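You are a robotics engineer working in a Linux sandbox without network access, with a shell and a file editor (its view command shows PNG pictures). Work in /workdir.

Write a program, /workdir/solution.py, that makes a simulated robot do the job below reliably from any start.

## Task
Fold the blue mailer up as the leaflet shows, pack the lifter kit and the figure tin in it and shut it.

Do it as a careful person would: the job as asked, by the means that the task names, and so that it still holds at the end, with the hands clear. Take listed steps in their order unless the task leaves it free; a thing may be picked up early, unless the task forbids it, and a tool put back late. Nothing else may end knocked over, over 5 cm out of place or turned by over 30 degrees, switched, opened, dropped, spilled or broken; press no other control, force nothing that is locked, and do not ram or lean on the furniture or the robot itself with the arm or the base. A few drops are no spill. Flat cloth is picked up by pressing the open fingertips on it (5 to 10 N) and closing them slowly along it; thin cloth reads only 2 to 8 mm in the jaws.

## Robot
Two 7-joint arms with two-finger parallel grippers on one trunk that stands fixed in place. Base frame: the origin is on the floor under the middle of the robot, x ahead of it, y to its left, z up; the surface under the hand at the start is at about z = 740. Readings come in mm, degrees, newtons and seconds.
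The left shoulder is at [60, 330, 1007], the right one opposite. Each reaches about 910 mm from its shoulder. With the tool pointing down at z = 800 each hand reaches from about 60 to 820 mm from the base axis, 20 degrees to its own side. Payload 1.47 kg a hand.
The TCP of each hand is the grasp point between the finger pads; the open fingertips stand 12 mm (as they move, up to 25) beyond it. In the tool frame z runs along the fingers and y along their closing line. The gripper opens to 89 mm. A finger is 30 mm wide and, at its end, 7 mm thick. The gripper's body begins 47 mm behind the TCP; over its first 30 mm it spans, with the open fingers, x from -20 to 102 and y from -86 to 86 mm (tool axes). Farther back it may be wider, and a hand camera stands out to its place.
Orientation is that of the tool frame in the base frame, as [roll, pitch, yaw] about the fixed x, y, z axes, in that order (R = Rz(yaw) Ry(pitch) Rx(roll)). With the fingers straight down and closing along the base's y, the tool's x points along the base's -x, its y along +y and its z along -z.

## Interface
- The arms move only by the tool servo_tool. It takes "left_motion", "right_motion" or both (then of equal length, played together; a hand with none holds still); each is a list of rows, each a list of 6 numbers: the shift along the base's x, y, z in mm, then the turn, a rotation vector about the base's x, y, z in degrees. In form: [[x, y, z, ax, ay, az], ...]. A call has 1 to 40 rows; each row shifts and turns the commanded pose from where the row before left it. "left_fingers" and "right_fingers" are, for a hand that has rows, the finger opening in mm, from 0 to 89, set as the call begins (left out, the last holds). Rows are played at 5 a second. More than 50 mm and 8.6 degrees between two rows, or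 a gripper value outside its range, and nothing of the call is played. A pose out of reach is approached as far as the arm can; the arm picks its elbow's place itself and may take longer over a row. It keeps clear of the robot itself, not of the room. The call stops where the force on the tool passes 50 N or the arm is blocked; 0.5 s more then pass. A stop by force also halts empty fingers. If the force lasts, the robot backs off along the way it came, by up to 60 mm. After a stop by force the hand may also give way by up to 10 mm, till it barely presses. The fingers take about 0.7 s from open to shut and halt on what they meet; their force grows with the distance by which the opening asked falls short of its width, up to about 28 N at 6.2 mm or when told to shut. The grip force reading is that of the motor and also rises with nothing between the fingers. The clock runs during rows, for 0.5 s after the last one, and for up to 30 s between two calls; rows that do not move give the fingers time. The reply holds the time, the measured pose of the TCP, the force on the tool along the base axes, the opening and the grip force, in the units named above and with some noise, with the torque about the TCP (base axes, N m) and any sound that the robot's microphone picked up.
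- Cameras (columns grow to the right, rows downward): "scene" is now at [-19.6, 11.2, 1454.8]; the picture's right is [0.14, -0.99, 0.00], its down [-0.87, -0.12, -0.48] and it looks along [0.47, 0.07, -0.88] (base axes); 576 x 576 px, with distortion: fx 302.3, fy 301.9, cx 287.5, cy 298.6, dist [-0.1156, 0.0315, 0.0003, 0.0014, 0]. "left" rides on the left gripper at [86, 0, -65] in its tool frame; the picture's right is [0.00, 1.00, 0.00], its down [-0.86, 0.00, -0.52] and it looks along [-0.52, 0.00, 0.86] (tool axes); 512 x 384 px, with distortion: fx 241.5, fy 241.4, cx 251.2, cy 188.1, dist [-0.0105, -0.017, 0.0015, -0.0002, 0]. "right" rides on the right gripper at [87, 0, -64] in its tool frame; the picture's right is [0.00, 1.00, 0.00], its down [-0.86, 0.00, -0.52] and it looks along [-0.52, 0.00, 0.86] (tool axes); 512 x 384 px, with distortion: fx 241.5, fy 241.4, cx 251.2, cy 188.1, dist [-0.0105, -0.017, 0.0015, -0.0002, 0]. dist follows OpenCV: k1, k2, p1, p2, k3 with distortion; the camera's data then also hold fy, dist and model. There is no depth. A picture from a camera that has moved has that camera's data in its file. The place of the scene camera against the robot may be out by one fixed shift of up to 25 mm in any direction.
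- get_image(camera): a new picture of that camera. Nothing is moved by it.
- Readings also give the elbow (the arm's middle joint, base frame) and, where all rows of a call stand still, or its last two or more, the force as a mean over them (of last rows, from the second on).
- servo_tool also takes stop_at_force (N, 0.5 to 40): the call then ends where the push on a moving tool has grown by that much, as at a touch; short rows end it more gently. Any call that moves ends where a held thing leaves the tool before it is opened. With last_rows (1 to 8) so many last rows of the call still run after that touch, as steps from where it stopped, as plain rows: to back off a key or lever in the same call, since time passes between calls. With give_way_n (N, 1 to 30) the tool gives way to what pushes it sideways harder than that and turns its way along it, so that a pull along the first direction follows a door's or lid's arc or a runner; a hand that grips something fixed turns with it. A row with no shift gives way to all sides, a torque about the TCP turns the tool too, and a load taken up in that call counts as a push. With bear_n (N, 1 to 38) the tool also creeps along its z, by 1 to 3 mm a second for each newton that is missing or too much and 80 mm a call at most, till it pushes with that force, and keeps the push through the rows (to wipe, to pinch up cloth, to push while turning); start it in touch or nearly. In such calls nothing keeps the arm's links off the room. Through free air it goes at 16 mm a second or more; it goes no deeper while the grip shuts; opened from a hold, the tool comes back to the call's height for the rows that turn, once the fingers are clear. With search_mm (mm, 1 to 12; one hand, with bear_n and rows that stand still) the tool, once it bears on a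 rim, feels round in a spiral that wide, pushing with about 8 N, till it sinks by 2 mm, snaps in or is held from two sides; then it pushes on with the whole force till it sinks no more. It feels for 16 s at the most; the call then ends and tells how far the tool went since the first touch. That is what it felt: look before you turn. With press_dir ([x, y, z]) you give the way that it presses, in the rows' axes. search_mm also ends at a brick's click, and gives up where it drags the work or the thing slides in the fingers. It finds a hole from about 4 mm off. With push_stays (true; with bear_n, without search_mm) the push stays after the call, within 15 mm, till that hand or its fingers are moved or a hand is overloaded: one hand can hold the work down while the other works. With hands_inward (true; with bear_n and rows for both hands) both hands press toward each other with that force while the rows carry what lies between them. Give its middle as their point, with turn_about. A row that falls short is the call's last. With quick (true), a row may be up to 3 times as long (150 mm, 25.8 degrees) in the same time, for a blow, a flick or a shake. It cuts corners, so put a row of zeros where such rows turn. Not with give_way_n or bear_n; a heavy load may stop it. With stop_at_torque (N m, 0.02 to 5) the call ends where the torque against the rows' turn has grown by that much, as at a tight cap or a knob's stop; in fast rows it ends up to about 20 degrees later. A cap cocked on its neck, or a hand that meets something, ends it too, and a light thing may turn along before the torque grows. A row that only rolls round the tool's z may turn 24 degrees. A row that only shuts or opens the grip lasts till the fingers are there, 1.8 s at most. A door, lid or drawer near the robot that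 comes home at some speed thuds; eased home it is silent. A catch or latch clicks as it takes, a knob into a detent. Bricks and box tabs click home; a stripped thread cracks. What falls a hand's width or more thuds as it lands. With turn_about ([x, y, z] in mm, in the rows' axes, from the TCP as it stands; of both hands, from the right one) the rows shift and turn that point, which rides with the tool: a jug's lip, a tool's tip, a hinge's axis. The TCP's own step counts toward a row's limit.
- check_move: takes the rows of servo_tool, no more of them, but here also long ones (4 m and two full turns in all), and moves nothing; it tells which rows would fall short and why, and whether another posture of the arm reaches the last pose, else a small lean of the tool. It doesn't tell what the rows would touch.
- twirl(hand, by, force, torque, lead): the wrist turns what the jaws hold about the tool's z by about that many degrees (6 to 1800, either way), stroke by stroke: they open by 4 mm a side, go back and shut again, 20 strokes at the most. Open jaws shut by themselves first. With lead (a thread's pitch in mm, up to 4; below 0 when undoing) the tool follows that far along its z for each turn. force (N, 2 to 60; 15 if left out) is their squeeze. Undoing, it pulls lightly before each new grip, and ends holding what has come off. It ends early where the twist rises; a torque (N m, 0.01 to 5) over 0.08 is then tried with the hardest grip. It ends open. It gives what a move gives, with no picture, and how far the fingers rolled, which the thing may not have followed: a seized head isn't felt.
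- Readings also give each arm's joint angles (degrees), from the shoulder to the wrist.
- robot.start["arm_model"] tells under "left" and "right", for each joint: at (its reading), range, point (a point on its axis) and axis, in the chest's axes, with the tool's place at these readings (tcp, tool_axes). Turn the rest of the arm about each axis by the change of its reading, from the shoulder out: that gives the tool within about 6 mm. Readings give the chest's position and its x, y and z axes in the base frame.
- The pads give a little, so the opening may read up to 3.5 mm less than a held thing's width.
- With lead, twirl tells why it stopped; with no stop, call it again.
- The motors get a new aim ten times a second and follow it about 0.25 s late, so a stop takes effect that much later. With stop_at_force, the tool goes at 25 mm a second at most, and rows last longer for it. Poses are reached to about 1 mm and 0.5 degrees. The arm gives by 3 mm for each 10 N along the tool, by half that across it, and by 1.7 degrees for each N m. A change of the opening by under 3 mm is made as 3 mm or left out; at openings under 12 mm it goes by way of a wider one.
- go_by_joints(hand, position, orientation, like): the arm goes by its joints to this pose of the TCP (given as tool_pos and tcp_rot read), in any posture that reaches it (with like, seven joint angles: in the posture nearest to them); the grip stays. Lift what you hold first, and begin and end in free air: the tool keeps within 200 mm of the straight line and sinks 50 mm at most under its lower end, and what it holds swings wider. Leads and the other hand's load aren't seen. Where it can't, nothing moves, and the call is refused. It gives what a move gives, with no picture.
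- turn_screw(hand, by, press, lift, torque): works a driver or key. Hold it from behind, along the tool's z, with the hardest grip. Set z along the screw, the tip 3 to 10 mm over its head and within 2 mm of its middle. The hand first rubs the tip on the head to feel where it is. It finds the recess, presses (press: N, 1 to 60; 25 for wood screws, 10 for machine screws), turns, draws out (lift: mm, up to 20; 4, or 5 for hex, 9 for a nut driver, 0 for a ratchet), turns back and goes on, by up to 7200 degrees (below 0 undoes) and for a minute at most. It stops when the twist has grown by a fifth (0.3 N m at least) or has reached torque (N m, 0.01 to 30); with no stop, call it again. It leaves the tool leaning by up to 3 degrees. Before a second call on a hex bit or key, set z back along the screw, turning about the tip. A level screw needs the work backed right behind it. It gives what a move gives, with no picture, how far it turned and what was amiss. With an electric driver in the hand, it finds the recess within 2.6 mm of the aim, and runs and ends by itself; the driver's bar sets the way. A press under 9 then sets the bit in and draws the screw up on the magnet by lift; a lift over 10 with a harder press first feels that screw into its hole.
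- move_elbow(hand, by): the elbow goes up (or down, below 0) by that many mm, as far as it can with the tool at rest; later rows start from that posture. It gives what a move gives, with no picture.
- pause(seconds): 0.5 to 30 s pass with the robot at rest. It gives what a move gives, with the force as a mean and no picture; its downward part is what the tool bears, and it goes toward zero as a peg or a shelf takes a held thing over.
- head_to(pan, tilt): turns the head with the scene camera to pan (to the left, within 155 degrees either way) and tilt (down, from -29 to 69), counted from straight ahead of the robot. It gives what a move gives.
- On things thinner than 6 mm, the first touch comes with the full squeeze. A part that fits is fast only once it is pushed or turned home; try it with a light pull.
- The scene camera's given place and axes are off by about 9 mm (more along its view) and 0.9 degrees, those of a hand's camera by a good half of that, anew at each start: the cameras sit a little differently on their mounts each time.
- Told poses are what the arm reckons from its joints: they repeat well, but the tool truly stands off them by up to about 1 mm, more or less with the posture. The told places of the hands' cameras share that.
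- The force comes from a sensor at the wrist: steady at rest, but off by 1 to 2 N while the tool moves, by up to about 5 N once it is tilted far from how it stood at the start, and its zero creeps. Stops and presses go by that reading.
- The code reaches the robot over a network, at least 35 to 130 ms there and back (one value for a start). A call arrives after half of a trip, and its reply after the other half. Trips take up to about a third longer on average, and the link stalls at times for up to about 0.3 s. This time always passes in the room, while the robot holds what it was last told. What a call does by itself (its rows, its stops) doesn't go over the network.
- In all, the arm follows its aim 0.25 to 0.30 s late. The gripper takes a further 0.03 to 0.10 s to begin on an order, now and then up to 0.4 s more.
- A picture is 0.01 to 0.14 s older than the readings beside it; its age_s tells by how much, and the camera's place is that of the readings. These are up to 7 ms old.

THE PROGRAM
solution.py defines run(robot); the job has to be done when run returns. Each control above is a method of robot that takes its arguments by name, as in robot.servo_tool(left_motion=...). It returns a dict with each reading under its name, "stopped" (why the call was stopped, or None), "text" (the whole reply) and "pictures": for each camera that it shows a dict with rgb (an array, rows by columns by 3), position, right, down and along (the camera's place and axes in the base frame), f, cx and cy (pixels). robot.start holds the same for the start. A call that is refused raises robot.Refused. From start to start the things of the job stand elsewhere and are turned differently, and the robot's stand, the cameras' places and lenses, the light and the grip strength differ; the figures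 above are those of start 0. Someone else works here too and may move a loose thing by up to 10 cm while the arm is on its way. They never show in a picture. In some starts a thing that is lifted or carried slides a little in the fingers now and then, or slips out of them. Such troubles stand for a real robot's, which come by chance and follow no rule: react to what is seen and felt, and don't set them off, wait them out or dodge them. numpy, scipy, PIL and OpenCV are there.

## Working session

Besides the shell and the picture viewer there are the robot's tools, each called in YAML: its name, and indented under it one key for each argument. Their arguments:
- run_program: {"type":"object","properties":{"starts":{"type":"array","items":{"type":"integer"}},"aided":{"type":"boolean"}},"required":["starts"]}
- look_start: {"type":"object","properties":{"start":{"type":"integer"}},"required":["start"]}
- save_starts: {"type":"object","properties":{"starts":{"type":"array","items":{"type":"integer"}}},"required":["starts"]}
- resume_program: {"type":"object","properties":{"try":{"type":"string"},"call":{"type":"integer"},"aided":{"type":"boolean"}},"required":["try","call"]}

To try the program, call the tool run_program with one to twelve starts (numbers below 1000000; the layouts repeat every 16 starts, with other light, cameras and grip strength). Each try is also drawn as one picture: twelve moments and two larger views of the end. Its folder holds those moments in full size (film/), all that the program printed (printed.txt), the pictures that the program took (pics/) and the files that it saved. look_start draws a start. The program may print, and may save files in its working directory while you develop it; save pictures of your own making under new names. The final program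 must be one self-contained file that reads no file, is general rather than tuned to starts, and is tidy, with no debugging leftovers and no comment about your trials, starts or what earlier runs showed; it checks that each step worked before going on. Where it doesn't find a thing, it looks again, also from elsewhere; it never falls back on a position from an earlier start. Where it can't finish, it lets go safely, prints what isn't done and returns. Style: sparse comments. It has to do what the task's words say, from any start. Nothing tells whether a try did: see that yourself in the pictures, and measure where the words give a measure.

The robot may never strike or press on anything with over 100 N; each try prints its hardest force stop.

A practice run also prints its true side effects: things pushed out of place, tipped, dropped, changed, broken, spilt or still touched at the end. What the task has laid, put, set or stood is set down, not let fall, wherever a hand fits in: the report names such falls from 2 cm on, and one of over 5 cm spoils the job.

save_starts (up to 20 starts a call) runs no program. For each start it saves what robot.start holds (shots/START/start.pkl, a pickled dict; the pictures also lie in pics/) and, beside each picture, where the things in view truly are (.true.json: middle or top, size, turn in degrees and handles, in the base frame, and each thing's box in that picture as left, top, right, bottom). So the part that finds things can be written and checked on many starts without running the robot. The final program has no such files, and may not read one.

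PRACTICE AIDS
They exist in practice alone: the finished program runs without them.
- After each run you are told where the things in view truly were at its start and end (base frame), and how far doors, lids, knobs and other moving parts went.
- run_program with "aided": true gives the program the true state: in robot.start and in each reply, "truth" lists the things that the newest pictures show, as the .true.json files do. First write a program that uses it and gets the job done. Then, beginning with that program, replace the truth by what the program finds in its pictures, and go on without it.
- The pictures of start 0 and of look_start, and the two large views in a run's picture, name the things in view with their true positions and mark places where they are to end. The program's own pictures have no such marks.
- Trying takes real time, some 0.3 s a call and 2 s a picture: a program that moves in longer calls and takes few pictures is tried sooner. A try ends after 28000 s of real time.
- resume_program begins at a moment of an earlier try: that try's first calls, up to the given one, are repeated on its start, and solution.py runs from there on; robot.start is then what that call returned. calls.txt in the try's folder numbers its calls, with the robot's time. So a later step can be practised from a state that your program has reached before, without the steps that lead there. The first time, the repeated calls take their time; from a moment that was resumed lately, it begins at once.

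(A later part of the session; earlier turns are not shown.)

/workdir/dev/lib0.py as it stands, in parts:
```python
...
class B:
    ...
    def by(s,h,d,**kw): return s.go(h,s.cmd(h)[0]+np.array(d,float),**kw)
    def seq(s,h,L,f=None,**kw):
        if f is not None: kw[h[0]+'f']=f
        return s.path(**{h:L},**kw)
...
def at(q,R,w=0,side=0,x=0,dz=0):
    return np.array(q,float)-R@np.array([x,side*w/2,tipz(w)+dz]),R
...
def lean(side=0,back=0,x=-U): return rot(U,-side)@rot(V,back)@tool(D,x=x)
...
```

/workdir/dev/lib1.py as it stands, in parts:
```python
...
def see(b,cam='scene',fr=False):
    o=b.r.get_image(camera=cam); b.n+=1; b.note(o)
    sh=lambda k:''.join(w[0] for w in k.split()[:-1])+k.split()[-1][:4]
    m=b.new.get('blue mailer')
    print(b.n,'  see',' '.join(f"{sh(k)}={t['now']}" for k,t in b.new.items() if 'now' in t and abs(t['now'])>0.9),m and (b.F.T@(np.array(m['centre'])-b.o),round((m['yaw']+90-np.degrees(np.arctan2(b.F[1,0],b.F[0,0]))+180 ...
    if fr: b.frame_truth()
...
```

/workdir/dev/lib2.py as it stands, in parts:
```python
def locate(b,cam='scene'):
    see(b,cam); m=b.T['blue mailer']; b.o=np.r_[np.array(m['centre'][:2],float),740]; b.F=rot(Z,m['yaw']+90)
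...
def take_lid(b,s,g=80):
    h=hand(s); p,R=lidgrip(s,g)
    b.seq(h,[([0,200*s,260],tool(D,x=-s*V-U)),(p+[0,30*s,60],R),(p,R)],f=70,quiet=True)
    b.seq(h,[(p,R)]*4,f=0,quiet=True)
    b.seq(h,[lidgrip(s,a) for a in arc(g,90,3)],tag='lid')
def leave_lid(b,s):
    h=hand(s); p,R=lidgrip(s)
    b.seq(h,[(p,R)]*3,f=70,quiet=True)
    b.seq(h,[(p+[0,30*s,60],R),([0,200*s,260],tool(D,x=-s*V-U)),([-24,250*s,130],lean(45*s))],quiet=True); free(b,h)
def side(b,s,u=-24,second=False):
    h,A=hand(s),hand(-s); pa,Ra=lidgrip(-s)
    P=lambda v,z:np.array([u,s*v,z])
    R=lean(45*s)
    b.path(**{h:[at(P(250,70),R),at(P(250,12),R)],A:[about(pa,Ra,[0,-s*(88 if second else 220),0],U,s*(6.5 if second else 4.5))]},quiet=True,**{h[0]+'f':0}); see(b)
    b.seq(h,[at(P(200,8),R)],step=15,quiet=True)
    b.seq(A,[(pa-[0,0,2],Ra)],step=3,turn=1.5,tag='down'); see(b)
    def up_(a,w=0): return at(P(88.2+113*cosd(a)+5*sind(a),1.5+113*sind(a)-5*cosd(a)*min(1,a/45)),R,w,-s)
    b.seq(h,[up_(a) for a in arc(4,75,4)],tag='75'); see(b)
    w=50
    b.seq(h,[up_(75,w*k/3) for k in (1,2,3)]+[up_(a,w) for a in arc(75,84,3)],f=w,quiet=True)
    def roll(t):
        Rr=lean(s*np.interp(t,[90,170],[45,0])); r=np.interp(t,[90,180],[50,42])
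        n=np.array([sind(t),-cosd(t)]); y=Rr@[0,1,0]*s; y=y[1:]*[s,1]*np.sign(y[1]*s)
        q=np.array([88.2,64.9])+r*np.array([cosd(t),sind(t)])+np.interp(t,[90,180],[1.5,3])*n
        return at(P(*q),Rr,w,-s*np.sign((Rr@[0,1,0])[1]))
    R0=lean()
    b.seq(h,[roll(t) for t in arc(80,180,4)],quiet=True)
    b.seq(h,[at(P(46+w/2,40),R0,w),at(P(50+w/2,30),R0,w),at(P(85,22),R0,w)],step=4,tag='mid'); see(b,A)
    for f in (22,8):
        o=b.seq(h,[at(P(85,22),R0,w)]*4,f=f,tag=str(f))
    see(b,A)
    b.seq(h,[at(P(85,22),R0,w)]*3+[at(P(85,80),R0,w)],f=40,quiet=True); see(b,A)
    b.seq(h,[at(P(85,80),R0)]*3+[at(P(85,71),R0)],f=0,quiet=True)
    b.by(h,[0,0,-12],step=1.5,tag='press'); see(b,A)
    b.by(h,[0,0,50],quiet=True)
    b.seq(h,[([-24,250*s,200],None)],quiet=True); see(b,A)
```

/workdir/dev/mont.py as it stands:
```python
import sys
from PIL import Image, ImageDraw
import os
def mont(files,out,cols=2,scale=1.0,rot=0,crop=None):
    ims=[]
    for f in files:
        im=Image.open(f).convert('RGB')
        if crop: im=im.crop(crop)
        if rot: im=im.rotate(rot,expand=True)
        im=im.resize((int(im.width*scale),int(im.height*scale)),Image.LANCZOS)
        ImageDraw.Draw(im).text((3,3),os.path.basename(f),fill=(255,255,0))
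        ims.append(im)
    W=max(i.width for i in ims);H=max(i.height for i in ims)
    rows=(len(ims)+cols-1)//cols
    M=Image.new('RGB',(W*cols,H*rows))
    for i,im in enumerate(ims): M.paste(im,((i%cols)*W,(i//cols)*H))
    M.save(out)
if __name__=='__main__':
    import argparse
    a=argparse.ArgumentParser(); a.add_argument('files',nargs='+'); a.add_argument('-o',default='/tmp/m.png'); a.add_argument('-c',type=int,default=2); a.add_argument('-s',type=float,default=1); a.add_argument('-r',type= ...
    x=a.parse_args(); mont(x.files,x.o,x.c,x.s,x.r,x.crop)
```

resume_program:
  try: "039_start9"
  call: 127
  aided: true

```text
start 9: the program ran to its end; ended at 272 s after 30 calls; force stops 0; side effects: swap box flap is still touched; picture: runs/040_start9/film.png
truly, at the start (base frame, mm): blue mailer middle [391.0, 98.0, 741.0], turned -96.0 degrees; lifter kit middle [457.0, -238.0, 759.0], turned 113.0 degrees; blue mailer inside top [395.0, 98.0, 743.0], turned -96.0 degrees; figure tin middle [551.0, -204.0, 758.0], turned 106.0 degrees; swap goods board middle [504.0, -221.0, 745.0], turned 110.0 degrees; blue mailer right inner wall middle [372.0, -90.0, 741.0], turned to -0.0 degrees (shut 90.0, open 0.0); blue mailer back wall middle [473.0, 90.0, 741.0], turned to -0.0 degrees (shut 90.0, open 0.0); blue mailer left back ear middle [483.0, 197.0, 741.0], turned to 0.0 degrees (shut 90.0, open 0.0); blue mailer left outer wall middle [403.0, 218.0, 741.0], turned to -0.0 degrees (shut 90.0, open 0.0); blue mailer right wall top middle [375.0, -56.0, 741.0], turned to -0.0 degrees (shut 90.0, open 0.0); blue mailer right back ear middle [461.0, -17.0, 741.0], turned to 0.0 degrees (shut 90.0, open 0.0); blue mailer left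 wall top middle [406.0, 252.0, 741.0], turned to -0.0 degrees (shut 90.0, open 0.0); blue mailer right lid wing middle [544.0, -18.0, 741.0], turned to 0.0 degrees (shut 90.0, open 0.0); blue mailer lid middle [554.0, 82.0, 741.0], turned to -0.0 degrees (shut 90.0, open 0.0); blue mailer left lid wing middle [564.0, 181.0, 741.0], turned to 0.0 degrees (shut 90.0, open 0.0); blue mailer right outer wall middle [379.0, -21.0, 741.0], turned to -0.0 degrees (shut 90.0, open 0.0)
truly, at the end (base frame, mm): blue mailer middle [390.0, 97.0, 742.0], turned -96.0 degrees; lifter kit middle [457.0, -238.0, 759.0], turned 113.0 degrees; blue mailer inside top [394.0, 96.0, 743.0], turned -96.0 degrees; figure tin middle [551.0, -204.0, 758.0], turned 106.0 degrees; blue mailer tuck flap middle [444.0, 91.0, 932.0], turned to 1.2 degrees (shut 90.0, open 0.0); blue mailer lid middle [443.0, 91.0, 854.0], turned to -0.4 degrees (shut 90.0, open 0.0); blue mailer left lid wing middle [454.0, 191.0, 854.0], turned to 0.5 degrees (shut 90.0, open 0.0); blue mailer right lid wing middle [432.0, -8.0, 854.0], turned to 0.8 degrees (shut 90.0, open 0.0); blue mailer left wall top middle [399.0, 182.0, 804.0], turned to 93.1 degrees (shut 90.0, open 0.0); blue mailer back wall middle [442.0, 91.0, 773.0], turned to 89.2 degrees (shut 90.0, open 0.0); blue mailer right wall top middle [376.0, -31.0, 792.0], turned to 55.4 degrees (shut 90.0, open 0.0); blue mailer left back ear middle [428.0, 178.0, 772.0], turned to 89.4 degrees (shut 90.0, open 0.0); blue mailer right inner wall middle [379.0, -5.0, 813.0], turned to 41.9 degrees (shut 90.0, open 0.0); blue mailer left inner wall middle [399.0, 178.0, 773.0], turned to 86.2 degrees (shut 90.0, open 0.0); blue mailer left outer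 wall middle [399.0, 185.0, 773.0], turned to 89.6 degrees (shut 90.0, open 0.0); blue mailer front wall middle [338.0, 102.0, 773.0], turned to 88.5 degrees (shut 90.0, open 0.0)
truly, parts that move: blue mailer right inner wall turns from 90 (shut) to 0 (open) degrees: -0 at the start, -0 to 80.2 on the way, 41.9 at the end; blue mailer back wall turns from 90 (shut) to 0 (open) degrees: -0 at the start, -0 to 89.3 on the way, 89.2 at the end; blue mailer left back ear turns from 90 (shut) to 0 (open) degrees: 0 at the start, 0 to 90.1 on the way, 89.4 at the end; blue mailer left outer wall turns from 90 (shut) to 0 (open) degrees: -0 at the start, -0 to 90.4 on the way, 89.6 at the end; blue mailer right wall top turns from 90 (shut) to 0 (open) degrees: -0 at the start, -0 to 99.4 on the way, 55.4 at the end; blue mailer right back ear turns from 90 (shut) to 0 (open) degrees: 0 at the start, 0 to 89.8 on the way, 85.3 at the end; blue mailer left wall top turns from 90 (shut) to 0 (open) degrees: -0 at the start, -0 to 93.2 on the way, 93.1 at the end; blue mailer right lid wing turns from 90 (shut) to 0 (open) degrees: 0 at the start, 0 to 0.8 on the way, 0.8 at the end
1   see tflap=1.4 lwtop=93.2 lfear=89.4 liwall=86.2 lowall=89.6 lbear=89.4 fwall=88.5 bwall=88.0 rfear=87.3 (array([391.,  96., 741.]), np.float64(-6.0), 0)
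5   see rfear=87.3 rbear=83.2 lwtop=93.2 lowall=89.6 lfear=89.4 liwall=86.2 (array([0., 0., 1.]), np.float64(0.0), 0)
8 lid l [ 51.9  34.1 216. ] e[ 0.4 -0.9  0. ] F[-1.5 -0.5  1.1] w2.7 
10   see lwtop=93.2 bwall=89.0 rfear=87.3 lbear=89.4 (array([-0.2,  2. , 11. ]), np.float64(0.0), 6)
12 down l [ 53.3  35.  216. ] e[ 1.8 -0.   2. ] F[-1.5 -0.2  4.8] w2.7 
13   see riwall=5.4 rwtop=6.1 rowall=11.2 rfear=87.3 rbear=83.2 lwtop=93.2 bwall=89.1 (array([-1.2,  1.9,  2. ]), np.float64(0.0), 0)
14 75 r [ -23.1 -138.8  126.7] e[0.9 0.7 0.1] F[-0.3 -0.6 -0.4] w0.0 
15   see riwall=6.7 rwtop=7.4 rowall=69.5 rfear=87.3 rbear=87.6 lwtop=93.2 fwall=88.5 bwall=89.2 lbear=89.4 (array([-0.2,  2. ,  2. ]), np.float64(0.0), 0)
18 mid r [-22.9 -84.8  44.6] e[ 1.1  0.2 -0.1] F[0.  1.6 1.2] w50.1 
19   see rfear=89.8 rowall=90.3 rwtop=99.4 riwall=54.9 rbear=89.8 fwall=88.5 bwall=89.2 liwall=86.2 (array([-1.1,  0.9,  1. ]), np.float64(0.0), 0)
20 22 r [-23.1 -81.8  47.1] e[0.9 3.2 2.4] F[0.3 5.3 2.7] w24.0 
21 8 r [-23.1 -83.3  46.9] e[0.9 1.7 2.2] F[-0.6  1.4  5.5] w20.4 
22   see rfear=89.4 riwall=80.2 rowall=89.0 rwtop=85.8 tflap=1.0 rbear=89.4 fwall=88.5 bwall=89.2 liwall=86.2 (array([-0.7, -3.1,  2. ]), np.float64(0.0), 0)
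24   see riwall=46.1 tflap=1.1 rwtop=61.4 rfear=87.4 rowall=57.9 rbear=86.4 fwall=88.5 bwall=89.3 lwtop=93.1 (array([-2. , -0.2,  2. ]), np.float64(0.0), 0)
26 press r [-23.3 -84.2  89.8] e[0.7 0.8 6.4] F[-2.5 -6.7 17.9] w0.0 
27   see riwall=53.4 tflap=1.2 rfear=90.0 rwtop=65.8 rowall=48.8 rbear=88.3 fwall=88.5 bwall=89.2 lwtop=93.1 (array([-2. , -0.2,  1. ]), np.float64(0.0), 0)
30   see tflap=1.2 lwtop=93.1 bwall=89.2 rwtop=55.4 lbear=89.4 riwall=41.9 liwall=86.2 lowall=89.6 fwall=88.5 (array([-1.1,  0.9,  2. ]), np.float64(0.0), 0)
```

```bash
cd /workdir; cat > dev/e15.py <<'EOF'
def run(robot):
    b=B(robot); locate(b); s=-1; h,A='right','left'; R0=lean(); w=50
    P=lambda v,z:np.array([-23,s*v,z])
    b.seq(h,[at(P(85,10),R0,w)],step=3,tag='low'); see(b,A)
    b.seq(h,[at(P(83,10),R0,w)]*3,f=28,tag='28'); see(b,A)
    b.seq(h,[at(P(83,10),R0,w)]*3,f=16,tag='16'); see(b,A)
    b.seq(h,[at(P(85,10),R0,w)]*5,f=0,tag='0'); see(b,A)
    b.seq(h,[at(P(85,10),R0,w)]*3+[at(P(85,80),R0,w)],f=40,quiet=True); see(b,A)
    b.seq(h,[at(P(85,80),R0)]*3+[at(P(85,71),R0)],f=0,quiet=True)
    b.by(h,[0,0,-11],step=1.5,tag='press'); see(b,A)
    b.by(h,[0,0,50],quiet=True)
    b.seq(h,[([-24,250*s,200],None)],quiet=True); see(b,A)
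EOF
cat dev/lib0.py dev/lib1.py dev/lib2.py dev/e15.py > solution.py
```

```text
(no output)
```

resume_program:
  try: "040_start9"
  call: 145
  aided: true

```text
start 9: the program ran to its end; ended at 285 s after 17 calls; force stops 0; side effects: swap box flap is still touched; picture: runs/041_start9/film.png
truly, at the start (base frame, mm): blue mailer middle [391.0, 98.0, 741.0], turned -96.0 degrees; lifter kit middle [457.0, -238.0, 759.0], turned 113.0 degrees; blue mailer inside top [395.0, 98.0, 743.0], turned -96.0 degrees; figure tin middle [551.0, -204.0, 758.0], turned 106.0 degrees; swap goods board middle [504.0, -221.0, 745.0], turned 110.0 degrees; blue mailer right inner wall middle [372.0, -90.0, 741.0], turned to -0.0 degrees (shut 90.0, open 0.0); blue mailer back wall middle [473.0, 90.0, 741.0], turned to -0.0 degrees (shut 90.0, open 0.0); blue mailer left back ear middle [483.0, 197.0, 741.0], turned to 0.0 degrees (shut 90.0, open 0.0); blue mailer left outer wall middle [403.0, 218.0, 741.0], turned to -0.0 degrees (shut 90.0, open 0.0); blue mailer right wall top middle [375.0, -56.0, 741.0], turned to -0.0 degrees (shut 90.0, open 0.0); blue mailer right back ear middle [461.0, -17.0, 741.0], turned to 0.0 degrees (shut 90.0, open 0.0); blue mailer left wall top middle [406.0, 252.0, 741.0], turned to -0.0 degrees (shut 90.0, open 0.0); blue mailer right lid wing middle [544.0, -18.0, 741.0], turned to 0.0 degrees (shut 90.0, open 0.0); blue mailer lid middle [554.0, 82.0, 741.0], turned to -0.0 degrees (shut 90.0, open 0.0); blue mailer left lid wing middle [564.0, 181.0, 741.0], turned to 0.0 degrees (shut 90.0, open 0.0); blue mailer right outer wall middle [379.0, -21.0, 741.0], turned to -0.0 degrees (shut 90.0,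 open 0.0)
truly, at the end (base frame, mm): blue mailer middle [389.0, 80.0, 742.0], turned -96.0 degrees; lifter kit middle [457.0, -238.0, 759.0], turned 113.0 degrees; blue mailer inside top [393.0, 80.0, 743.0], turned -96.0 degrees; figure tin middle [551.0, -204.0, 758.0], turned 106.0 degrees; blue mailer tuck flap middle [444.0, 75.0, 932.0], turned to 2.1 degrees (shut 90.0, open 0.0); blue mailer left lid wing middle [453.0, 174.0, 854.0], turned to 0.5 degrees (shut 90.0, open 0.0); blue mailer lid middle [443.0, 75.0, 854.0], turned to -0.7 degrees (shut 90.0, open 0.0); blue mailer left wall top middle [398.0, 165.0, 804.0], turned to 93.1 degrees (shut 90.0, open 0.0); blue mailer right lid wing middle [432.0, -25.0, 854.0], turned to 0.8 degrees (shut 90.0, open 0.0); blue mailer left back ear middle [427.0, 162.0, 772.0], turned to 89.4 degrees (shut 90.0, open 0.0); blue mailer back wall middle [441.0, 75.0, 773.0], turned to 89.0 degrees (shut 90.0, open 0.0); blue mailer left inner wall middle [398.0, 161.0, 774.0], turned to 86.2 degrees (shut 90.0, open 0.0); blue mailer left outer wall middle [398.0, 168.0, 773.0], turned to 89.6 degrees (shut 90.0, open 0.0); blue mailer right inner wall middle [369.0, -107.0, 742.0], turned to 0.1 degrees (shut 90.0, open 0.0); blue mailer right wall top middle [373.0, -74.0, 742.0], turned to -0.2 degrees (shut 90.0, open 0.0); blue mailer front wall middle [338.0, 86.0, 773.0], turned to 91.0 degrees (shut 90.0, open 0.0)
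truly, parts that move: blue mailer right inner wall turns from 90 (shut) to 0 (open) degrees: -0 at the start, -0 to 0.7 on the way, 0.1 at the end; blue mailer back wall turns from 90 (shut) to 0 (open) degrees: -0 at the start, -0 to 89.1 on the way, 89 at the end; blue mailer left back ear turns from 90 (shut) to 0 (open) degrees: 0 at the start, 0 to 89.4 on the way, 89.4 at the end; blue mailer left outer wall turns from 90 (shut) to 0 (open) degrees: -0 at the start, -0 to 89.6 on the way, 89.6 at the end; blue mailer right wall top turns from 90 (shut) to 0 (open) degrees: -0 at the start, -0.2 to 0.9 on the way, -0.2 at the end; blue mailer right back ear turns from 90 (shut) to 0 (open) degrees: 0 at the start, 0 to 83.2 on the way, 83.1 at the end; blue mailer left wall top turns from 90 (shut) to 0 (open) degrees: -0 at the start, -0 to 93.2 on the way, 93.1 at the end; blue mailer right lid wing turns from 90 (shut) to 0 (open) degrees: 0 at the start, 0 to 0.8 on the way, 0.8 at the end
1   see rfear=108.0 rbear=83.1 tflap=2.0 fwall=89.1 bwall=89.0 liwall=86.2 (array([389.,  80., 741.]), np.float64(-6.0), 0)
2 low r [-23.9 -85.1  32.8] e[-0.9 -0.1  0.1] F[0.5 1.8 5.3] w55.2 
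3   see rfear=74.5 rbear=83.1 tflap=2.0 fwall=89.0 bwall=89.0 liwall=86.2 (array([0., 0., 1.]), np.float64(0.0), 0)
4 28 r [-21.9 -83.7  36.1] e[ 1.1 -0.7  3.4] F[ 0.7 -5.4 16.1] w33.9 
5   see rfear=99.9 rbear=83.1 tflap=2.0 fwall=91.2 bwall=89.0 liwall=86.2 (array([0., 0., 1.]), np.float64(0.0), 0)
6 16 r [-22.  -83.8  36.1] e[ 1.  -0.8  3.4] F[ 0.5 -5.4 16. ] w33.9 
7   see rfear=99.8 rbear=83.1 tflap=2.0 fwall=91.2 bwall=89.0 liwall=86.2 (array([-0.1,  1. ,  1. ]), np.float64(0.0), 0)
8 0 r [-21.9 -84.8  36.3] e[1.1 0.2 3.6] F[ 2.2 -2.5 14.5] w32.7 
9   see rfear=97.8 rbear=83.1 tflap=2.0 fwall=91.2 bwall=89.0 liwall=86.2 (array([-0.1,  1. ,  1. ]), np.float64(0.0), 0)
11   see tflap=2.1 rfear=80.4 rbear=83.1 fwall=91.1 bwall=89.0 lwtop=93.1 (array([-0.1,  1. ,  2. ]), np.float64(0.0), 0)
13 press r [-23.6 -85.6  85.2] e[-0.6 -0.6  0.8] F[ 0.3 -0.9  8.3] w0.0 
14   see rfear=84.0 tflap=2.1 rbear=83.1 fwall=91.1 bwall=89.0 lwtop=93.1 (array([0., 0., 1.]), np.float64(0.0), 0)
17   see tflap=2.1 lwtop=93.1 lbear=89.4 bwall=89.0 liwall=86.2 lowall=89.6 fwall=91.0 (array([0., 0., 2.]), np.float64(0.0), 0)
```

```bash
cd /workdir; sed -n '125,147p' runs/040_start9/calls.txt | tr '\n' ';'; echo; sed -n '125,147p' runs/041_start9/calls.txt | tr '\n' ';'; echo; ls runs/041_start9/film runs/040_start9/film | tr '\n' ' '; head -5 runs/041_start9/printed.txt; python dev/mont.py $(ls runs/041_start9/film/*.png | tail -6) -c 3 -s 1.0 --crop 120 0 520 300
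```

```text
125 223.5 s get_image;126 225.4 s servo_tool;127 225.5 s get_image;128 225.6 s get_image;129 227.9 s servo_tool;130 229.1 s servo_tool;131 233.2 s servo_tool;132 233.2 s get_image;133 236.8 s servo_tool;134 238.8 s servo_tool;135 239.7 s servo_tool;136 241.1 s servo_tool;137 241.1 s get_image;138 242.5 s servo_tool;139 244.9 s servo_tool;140 244.9 s get_image;141 249.1 s servo_tool;142 249.2 s get_image;143 250.9 s servo_tool;144 256.5 s servo_tool;145 259.9 s servo_tool;146 259.9 s get_image;147 261.5 s servo_tool;
125 223.5 s get_image;126 225.4 s servo_tool;127 225.5 s get_image;128 225.6 s get_image;129 227.9 s servo_tool;130 229.1 s servo_tool;131 233.2 s servo_tool;132 233.2 s get_image;133 236.8 s servo_tool;134 238.8 s servo_tool;135 239.7 s servo_tool;136 241.1 s servo_tool;137 241.1 s get_image;138 242.5 s servo_tool;139 244.9 s servo_tool;140 244.9 s get_image;141 249.1 s servo_tool;142 249.2 s get_image;143 250.9 s servo_tool;144 256.5 s servo_tool;145 259.9 s servo_tool;146 259.9 s get_image;147 262.1 s servo_tool;
runs/040_start9/film: 00_213s.png 01_225s.png 02_225s.png 03_225s.png 04_226s.png 05_233s.png 06_241s.png 07_245s.png 08_249s.png 09_249s.png 10_263s.png 11_272s.png  runs/041_start9/film: 00_225s.png 01_225s.png 02_239s.png 03_239s.png 04_257s.png 05_257s.png 06_260s.png 07_260s.png 08_279s.png 09_279s.png 10_285s.png 11_285s.png 1   see rfear=108.0 rbear=83.1 tflap=2.0 fwall=89.1 bwall=89.0 liwall=86.2 (array([389.,  80., 741.]), np.float64(-6.0), 0)
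2 low r [-23.9 -85.1  32.8] e[-0.9 -0.1  0.1] F[0.5 1.8 5.3] w55.2 
3   see rfear=74.5 rbear=83.1 tflap=2.0 fwall=89.0 bwall=89.0 liwall=86.2 (array([0., 0., 1.]), np.float64(0.0), 0)
4 28 r [-21.9 -83.7  36.1] e[ 1.1 -0.7  3.4] F[ 0.7 -5.4 16.1] w33.9 
5   see rfear=99.9 rbear=83.1 tflap=2.0 fwall=91.2 bwall=89.0 liwall=86.2 (array([0., 0., 1.]), np.float64(0.0), 0)
```

View /tmp/m.png

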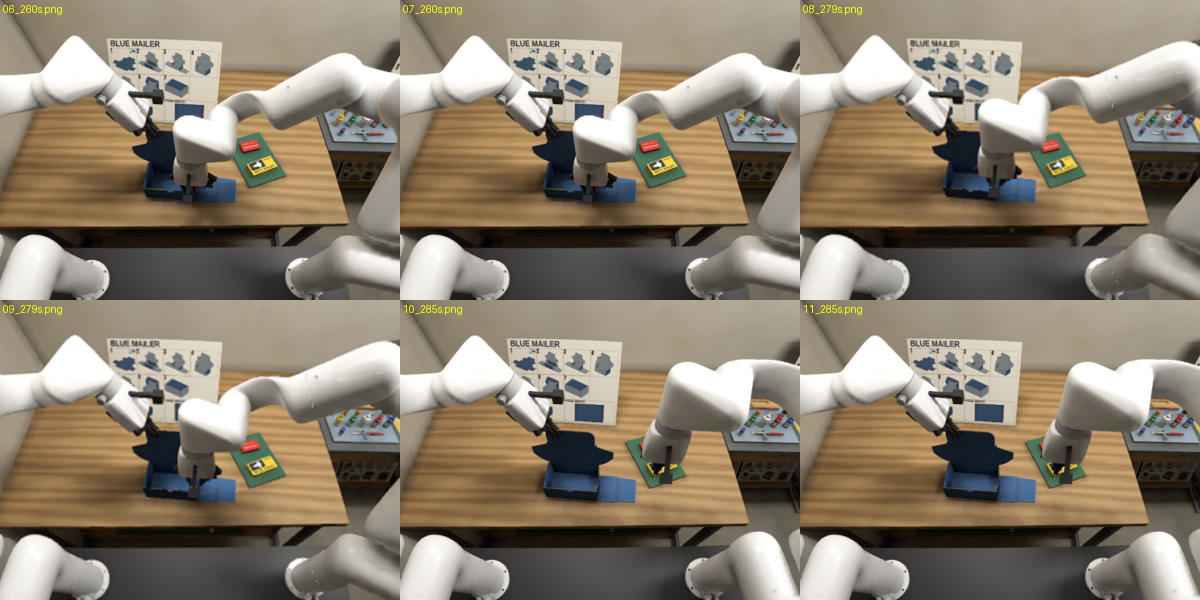

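```bash
cd /workdir; ls runs/041_start9/pics | grep png | tr '\n' ' '; python dev/mont.py runs/041_start9/film/0[1245]*.png runs/040_start9/film/0[67]*.png -c 3 -s 1.5 --crop 200 50 470 260
```

```text
178_scene.png 180_left.png 182_left.png 184_left.png 186_left.png 189_left.png 192_left.png 195_left.png 
```

View /tmp/m.png

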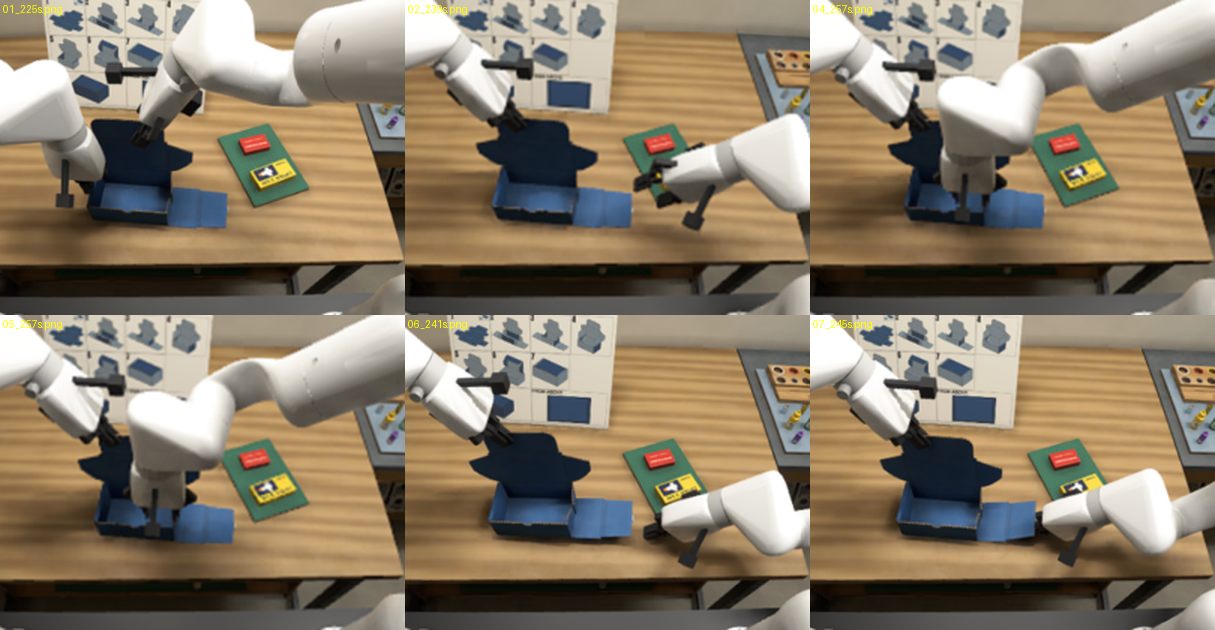

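```bash
cd /workdir; python - <<'EOF'
s=open('dev/lib2.py').read()
i=s.index("    b.seq(h,[at(P(46+w/2,40),R0,w)")
s=s[:i]+'''    b.seq(h,[at(P(46+w/2,40),R0,w),at(P(50+w/2,30),R0,w),at(P(85,20),R0,w),at(P(85,10),R0,w)],step=4,tag='mid'); see(b,A)
    for v,f in ((83,28),(83,16),(85,0)):
        b.seq(h,[at(P(v,10),R0,w)]*4,f=f,tag=str(f)); see(b,A)
    b.seq(h,[at(P(85,10),R0,w)]*3+[at(P(85,80),R0,w)],f=40,quiet=True); see(b,A)
    b.seq(h,[at(P(85,80),R0)]*3+[at(P(85,71),R0)],f=0,quiet=True)
    b.by(h,[0,0,-11],step=1.5,tag='press'); see(b,A)
    b.by(h,[0,0,50],quiet=True)
    b.seq(h,[([-24,250*s,200],None)],quiet=True); see(b,A)
'''
open('dev/lib2.py','w').write(s)
EOF
cat > dev/e15.py <<'EOF'
def run(robot):
    b=B(robot); locate(b)
    b.seq('left',[([-24,250,200],None)],quiet=True)
    leave_lid(b,-1); locate(b); take_lid(b,1,88); side(b,-1,second=True)
EOF
cat dev/lib0.py dev/lib1.py dev/lib2.py dev/e15.py > solution.py
```

```text
(no output)
```

resume_program:
  try: "039_start9"
  call: 127
  aided: true

```text
start 9: the program ran to its end; ended at 274 s after 33 calls; force stops 0; side effects: swap box flap is still touched; picture: runs/042_start9/film.png
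truly, at the start (base frame, mm): blue mailer middle [391.0, 98.0, 741.0], turned -96.0 degrees; lifter kit middle [457.0, -238.0, 759.0], turned 113.0 degrees; blue mailer inside top [395.0, 98.0, 743.0], turned -96.0 degrees; figure tin middle [551.0, -204.0, 758.0], turned 106.0 degrees; swap goods board middle [504.0, -221.0, 745.0], turned 110.0 degrees; blue mailer right inner wall middle [372.0, -90.0, 741.0], turned to -0.0 degrees (shut 90.0, open 0.0); blue mailer back wall middle [473.0, 90.0, 741.0], turned to -0.0 degrees (shut 90.0, open 0.0); blue mailer left back ear middle [483.0, 197.0, 741.0], turned to 0.0 degrees (shut 90.0, open 0.0); blue mailer left outer wall middle [403.0, 218.0, 741.0], turned to -0.0 degrees (shut 90.0, open 0.0); blue mailer right wall top middle [375.0, -56.0, 741.0], turned to -0.0 degrees (shut 90.0, open 0.0); blue mailer right back ear middle [461.0, -17.0, 741.0], turned to 0.0 degrees (shut 90.0, open 0.0); blue mailer left wall top middle [406.0, 252.0, 741.0], turned to -0.0 degrees (shut 90.0, open 0.0); blue mailer right lid wing middle [544.0, -18.0, 741.0], turned to 0.0 degrees (shut 90.0, open 0.0); blue mailer lid middle [554.0, 82.0, 741.0], turned to -0.0 degrees (shut 90.0, open 0.0); blue mailer left lid wing middle [564.0, 181.0, 741.0], turned to 0.0 degrees (shut 90.0, open 0.0); blue mailer right outer wall middle [379.0, -21.0, 741.0], turned to -0.0 degrees (shut 90.0, open 0.0)
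truly, at the end (base frame, mm): blue mailer middle [391.0, 97.0, 742.0], turned -96.0 degrees; lifter kit middle [457.0, -238.0, 759.0], turned 113.0 degrees; blue mailer inside top [395.0, 96.0, 743.0], turned -96.0 degrees; figure tin middle [551.0, -204.0, 758.0], turned 106.0 degrees; blue mailer tuck flap middle [444.0, 91.0, 932.0], turned to 0.4 degrees (shut 90.0, open 0.0); blue mailer lid middle [443.0, 91.0, 855.0], turned to 0.1 degrees (shut 90.0, open 0.0); blue mailer left lid wing middle [454.0, 191.0, 854.0], turned to 0.5 degrees (shut 90.0, open 0.0); blue mailer right lid wing middle [432.0, -8.0, 854.0], turned to 0.8 degrees (shut 90.0, open 0.0); blue mailer left wall top middle [400.0, 182.0, 804.0], turned to 93.1 degrees (shut 90.0, open 0.0); blue mailer back wall middle [443.0, 91.0, 773.0], turned to 89.4 degrees (shut 90.0, open 0.0); blue mailer left back ear middle [429.0, 178.0, 772.0], turned to 89.4 degrees (shut 90.0, open 0.0); blue mailer left inner wall middle [400.0, 178.0, 774.0], turned to 86.2 degrees (shut 90.0, open 0.0); blue mailer left outer wall middle [401.0, 185.0, 773.0], turned to 89.6 degrees (shut 90.0, open 0.0); blue mailer right wall top middle [382.0, 12.0, 804.0], turned to 91.1 degrees (shut 90.0, open 0.0); blue mailer front wall middle [339.0, 102.0, 773.0], turned to 89.3 degrees (shut 90.0, open 0.0); blue mailer right inner wall middle [382.0, 16.0, 774.0], turned to 88.2 degrees (shut 90.0, open 0.0)
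truly, parts that move: blue mailer right inner wall turns from 90 (shut) to 0 (open) degrees: -0 at the start, -0 to 99.3 on the way, 88.2 at the end; blue mailer back wall turns from 90 (shut) to 0 (open) degrees: -0 at the start, -0 to 89.4 on the way, 89.4 at the end; blue mailer left back ear turns from 90 (shut) to 0 (open) degrees: 0 at the start, 0 to 89.4 on the way, 89.4 at the end; blue mailer left outer wall turns from 90 (shut) to 0 (open) degrees: -0 at the start, -0 to 89.6 on the way, 89.6 at the end; blue mailer right wall top turns from 90 (shut) to 0 (open) degrees: -0 at the start, -0 to 99.1 on the way, 91.1 at the end; blue mailer right back ear turns from 90 (shut) to 0 (open) degrees: 0 at the start, 0 to 90.1 on the way, 89.4 at the end; blue mailer left wall top turns from 90 (shut) to 0 (open) degrees: -0 at the start, -0 to 93.2 on the way, 93.1 at the end; blue mailer right lid wing turns from 90 (shut) to 0 (open) degrees: 0 at the start, 0 to 0.8 on the way, 0.8 at the end
1   see tflap=1.4 lwtop=93.2 lfear=89.4 liwall=86.2 lowall=89.6 lbear=89.4 fwall=88.5 bwall=88.0 rfear=87.3 (array([391.,  96., 741.]), np.float64(-6.0), 0)
5   see rfear=87.3 rbear=83.2 lwtop=93.2 lowall=89.6 lfear=89.4 liwall=86.2 (array([0., 0., 1.]), np.float64(0.0), 0)
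8 lid l [ 51.9  34.1 216. ] e[ 0.4 -0.9  0. ] F[-1.5 -0.5  1.1] w2.7 
10   see lwtop=93.2 bwall=89.0 rfear=87.3 lbear=89.4 (array([-0.2,  2. , 11. ]), np.float64(0.0), 6)
12 down l [ 53.3  35.  216. ] e[ 1.8 -0.   2. ] F[-1.5 -0.2  4.8] w2.7 
13   see riwall=5.4 rwtop=6.1 rowall=11.2 rfear=87.3 rbear=83.2 lwtop=93.2 bwall=89.1 (array([-1.2,  1.9,  2. ]), np.float64(0.0), 0)
14 75 r [ -23.1 -138.8  126.7] e[0.9 0.7 0.1] F[-0.3 -0.6 -0.4] w0.0 
15   see riwall=6.7 rwtop=7.4 rowall=69.5 rfear=87.3 rbear=87.6 lwtop=93.2 fwall=88.5 bwall=89.2 (array([-0.2,  2. ,  2. ]), np.float64(0.0), 0)
18 mid r [-22.9 -84.4  33.2] e[1.1 0.6 0.5] F[0.1 1.8 1.9] w50.4 
19   see rfear=89.6 rowall=90.1 riwall=60.2 rwtop=99.1 rbear=89.6 fwall=88.5 bwall=89.2 liwall=86.2 (array([-1.2,  1.9,  1. ]), np.float64(0.0), 0)
20 28 r [-22.6 -80.   35.6] e[1.4 3.  2.9] F[0.4 5.  4.9] w29.1 
21   see rfear=89.4 riwall=63.3 rowall=89.1 rwtop=97.9 tflap=1.0 rbear=89.4 fwall=88.5 bwall=89.2 liwall=86.2 (array([-0.8, -2.1,  2. ]), np.float64(0.0), 0)
   TEXT ['heard: click', 'stopped in row 4 (right hand): the held thing left the tool; the commanded pose is now the measured one']
22 16 r [-23.1 -82.8  32.4] e[0. 0. 0.] F[-0.5  0.  -0.1] w15.6 stopped in row 4 (right hand): the held thing left the tool; the commanded pose is now the measured one heard=click
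23   see rfear=89.4 riwall=98.9 rowall=89.6 rwtop=80.3 rbear=89.5 fwall=88.5 bwall=89.3 liwall=86.2 (array([-0.1,  1. ,  2. ]), np.float64(0.0), 0)
24 0 r [-23.9 -84.9  32.6] e[ 0.1  0.1 -0.1] F[ 0.5  1.2 -0.2] w9.3 
25   see rfear=89.5 rowall=89.7 riwall=99.3 rwtop=81.1 rbear=89.5 fwall=89.0 bwall=89.3 liwall=86.2 (array([-1. , -0.1,  2. ]), np.float64(0.0), 0)
27   see rwtop=81.1 rfear=89.5 riwall=98.1 rowall=89.6 rbear=89.5 fwall=89.2 bwall=89.4 lwtop=93.1 (array([-0.1,  1. ,  2. ]), np.float64(0.0), 0)
29 press r [-23.7 -84.1  90. ] e[0.3 0.9 5.6] F[-2.7 -3.8 13.9] w0.0 
30   see rwtop=91.1 rfear=90.1 riwall=88.3 rowall=90.4 rbear=90.1 fwall=89.3 bwall=89.4 lwtop=93.1 (array([-0.1,  1. ,  2. ]), np.float64(0.0), 0)
33   see lwtop=93.1 bwall=89.4 lbear=89.4 liwall=86.2 lowall=89.6 rwtop=91.1 fwall=89.3 rbear=89.4 (array([-0.1,  1. ,  2. ]), np.float64(0.0), 0)
```

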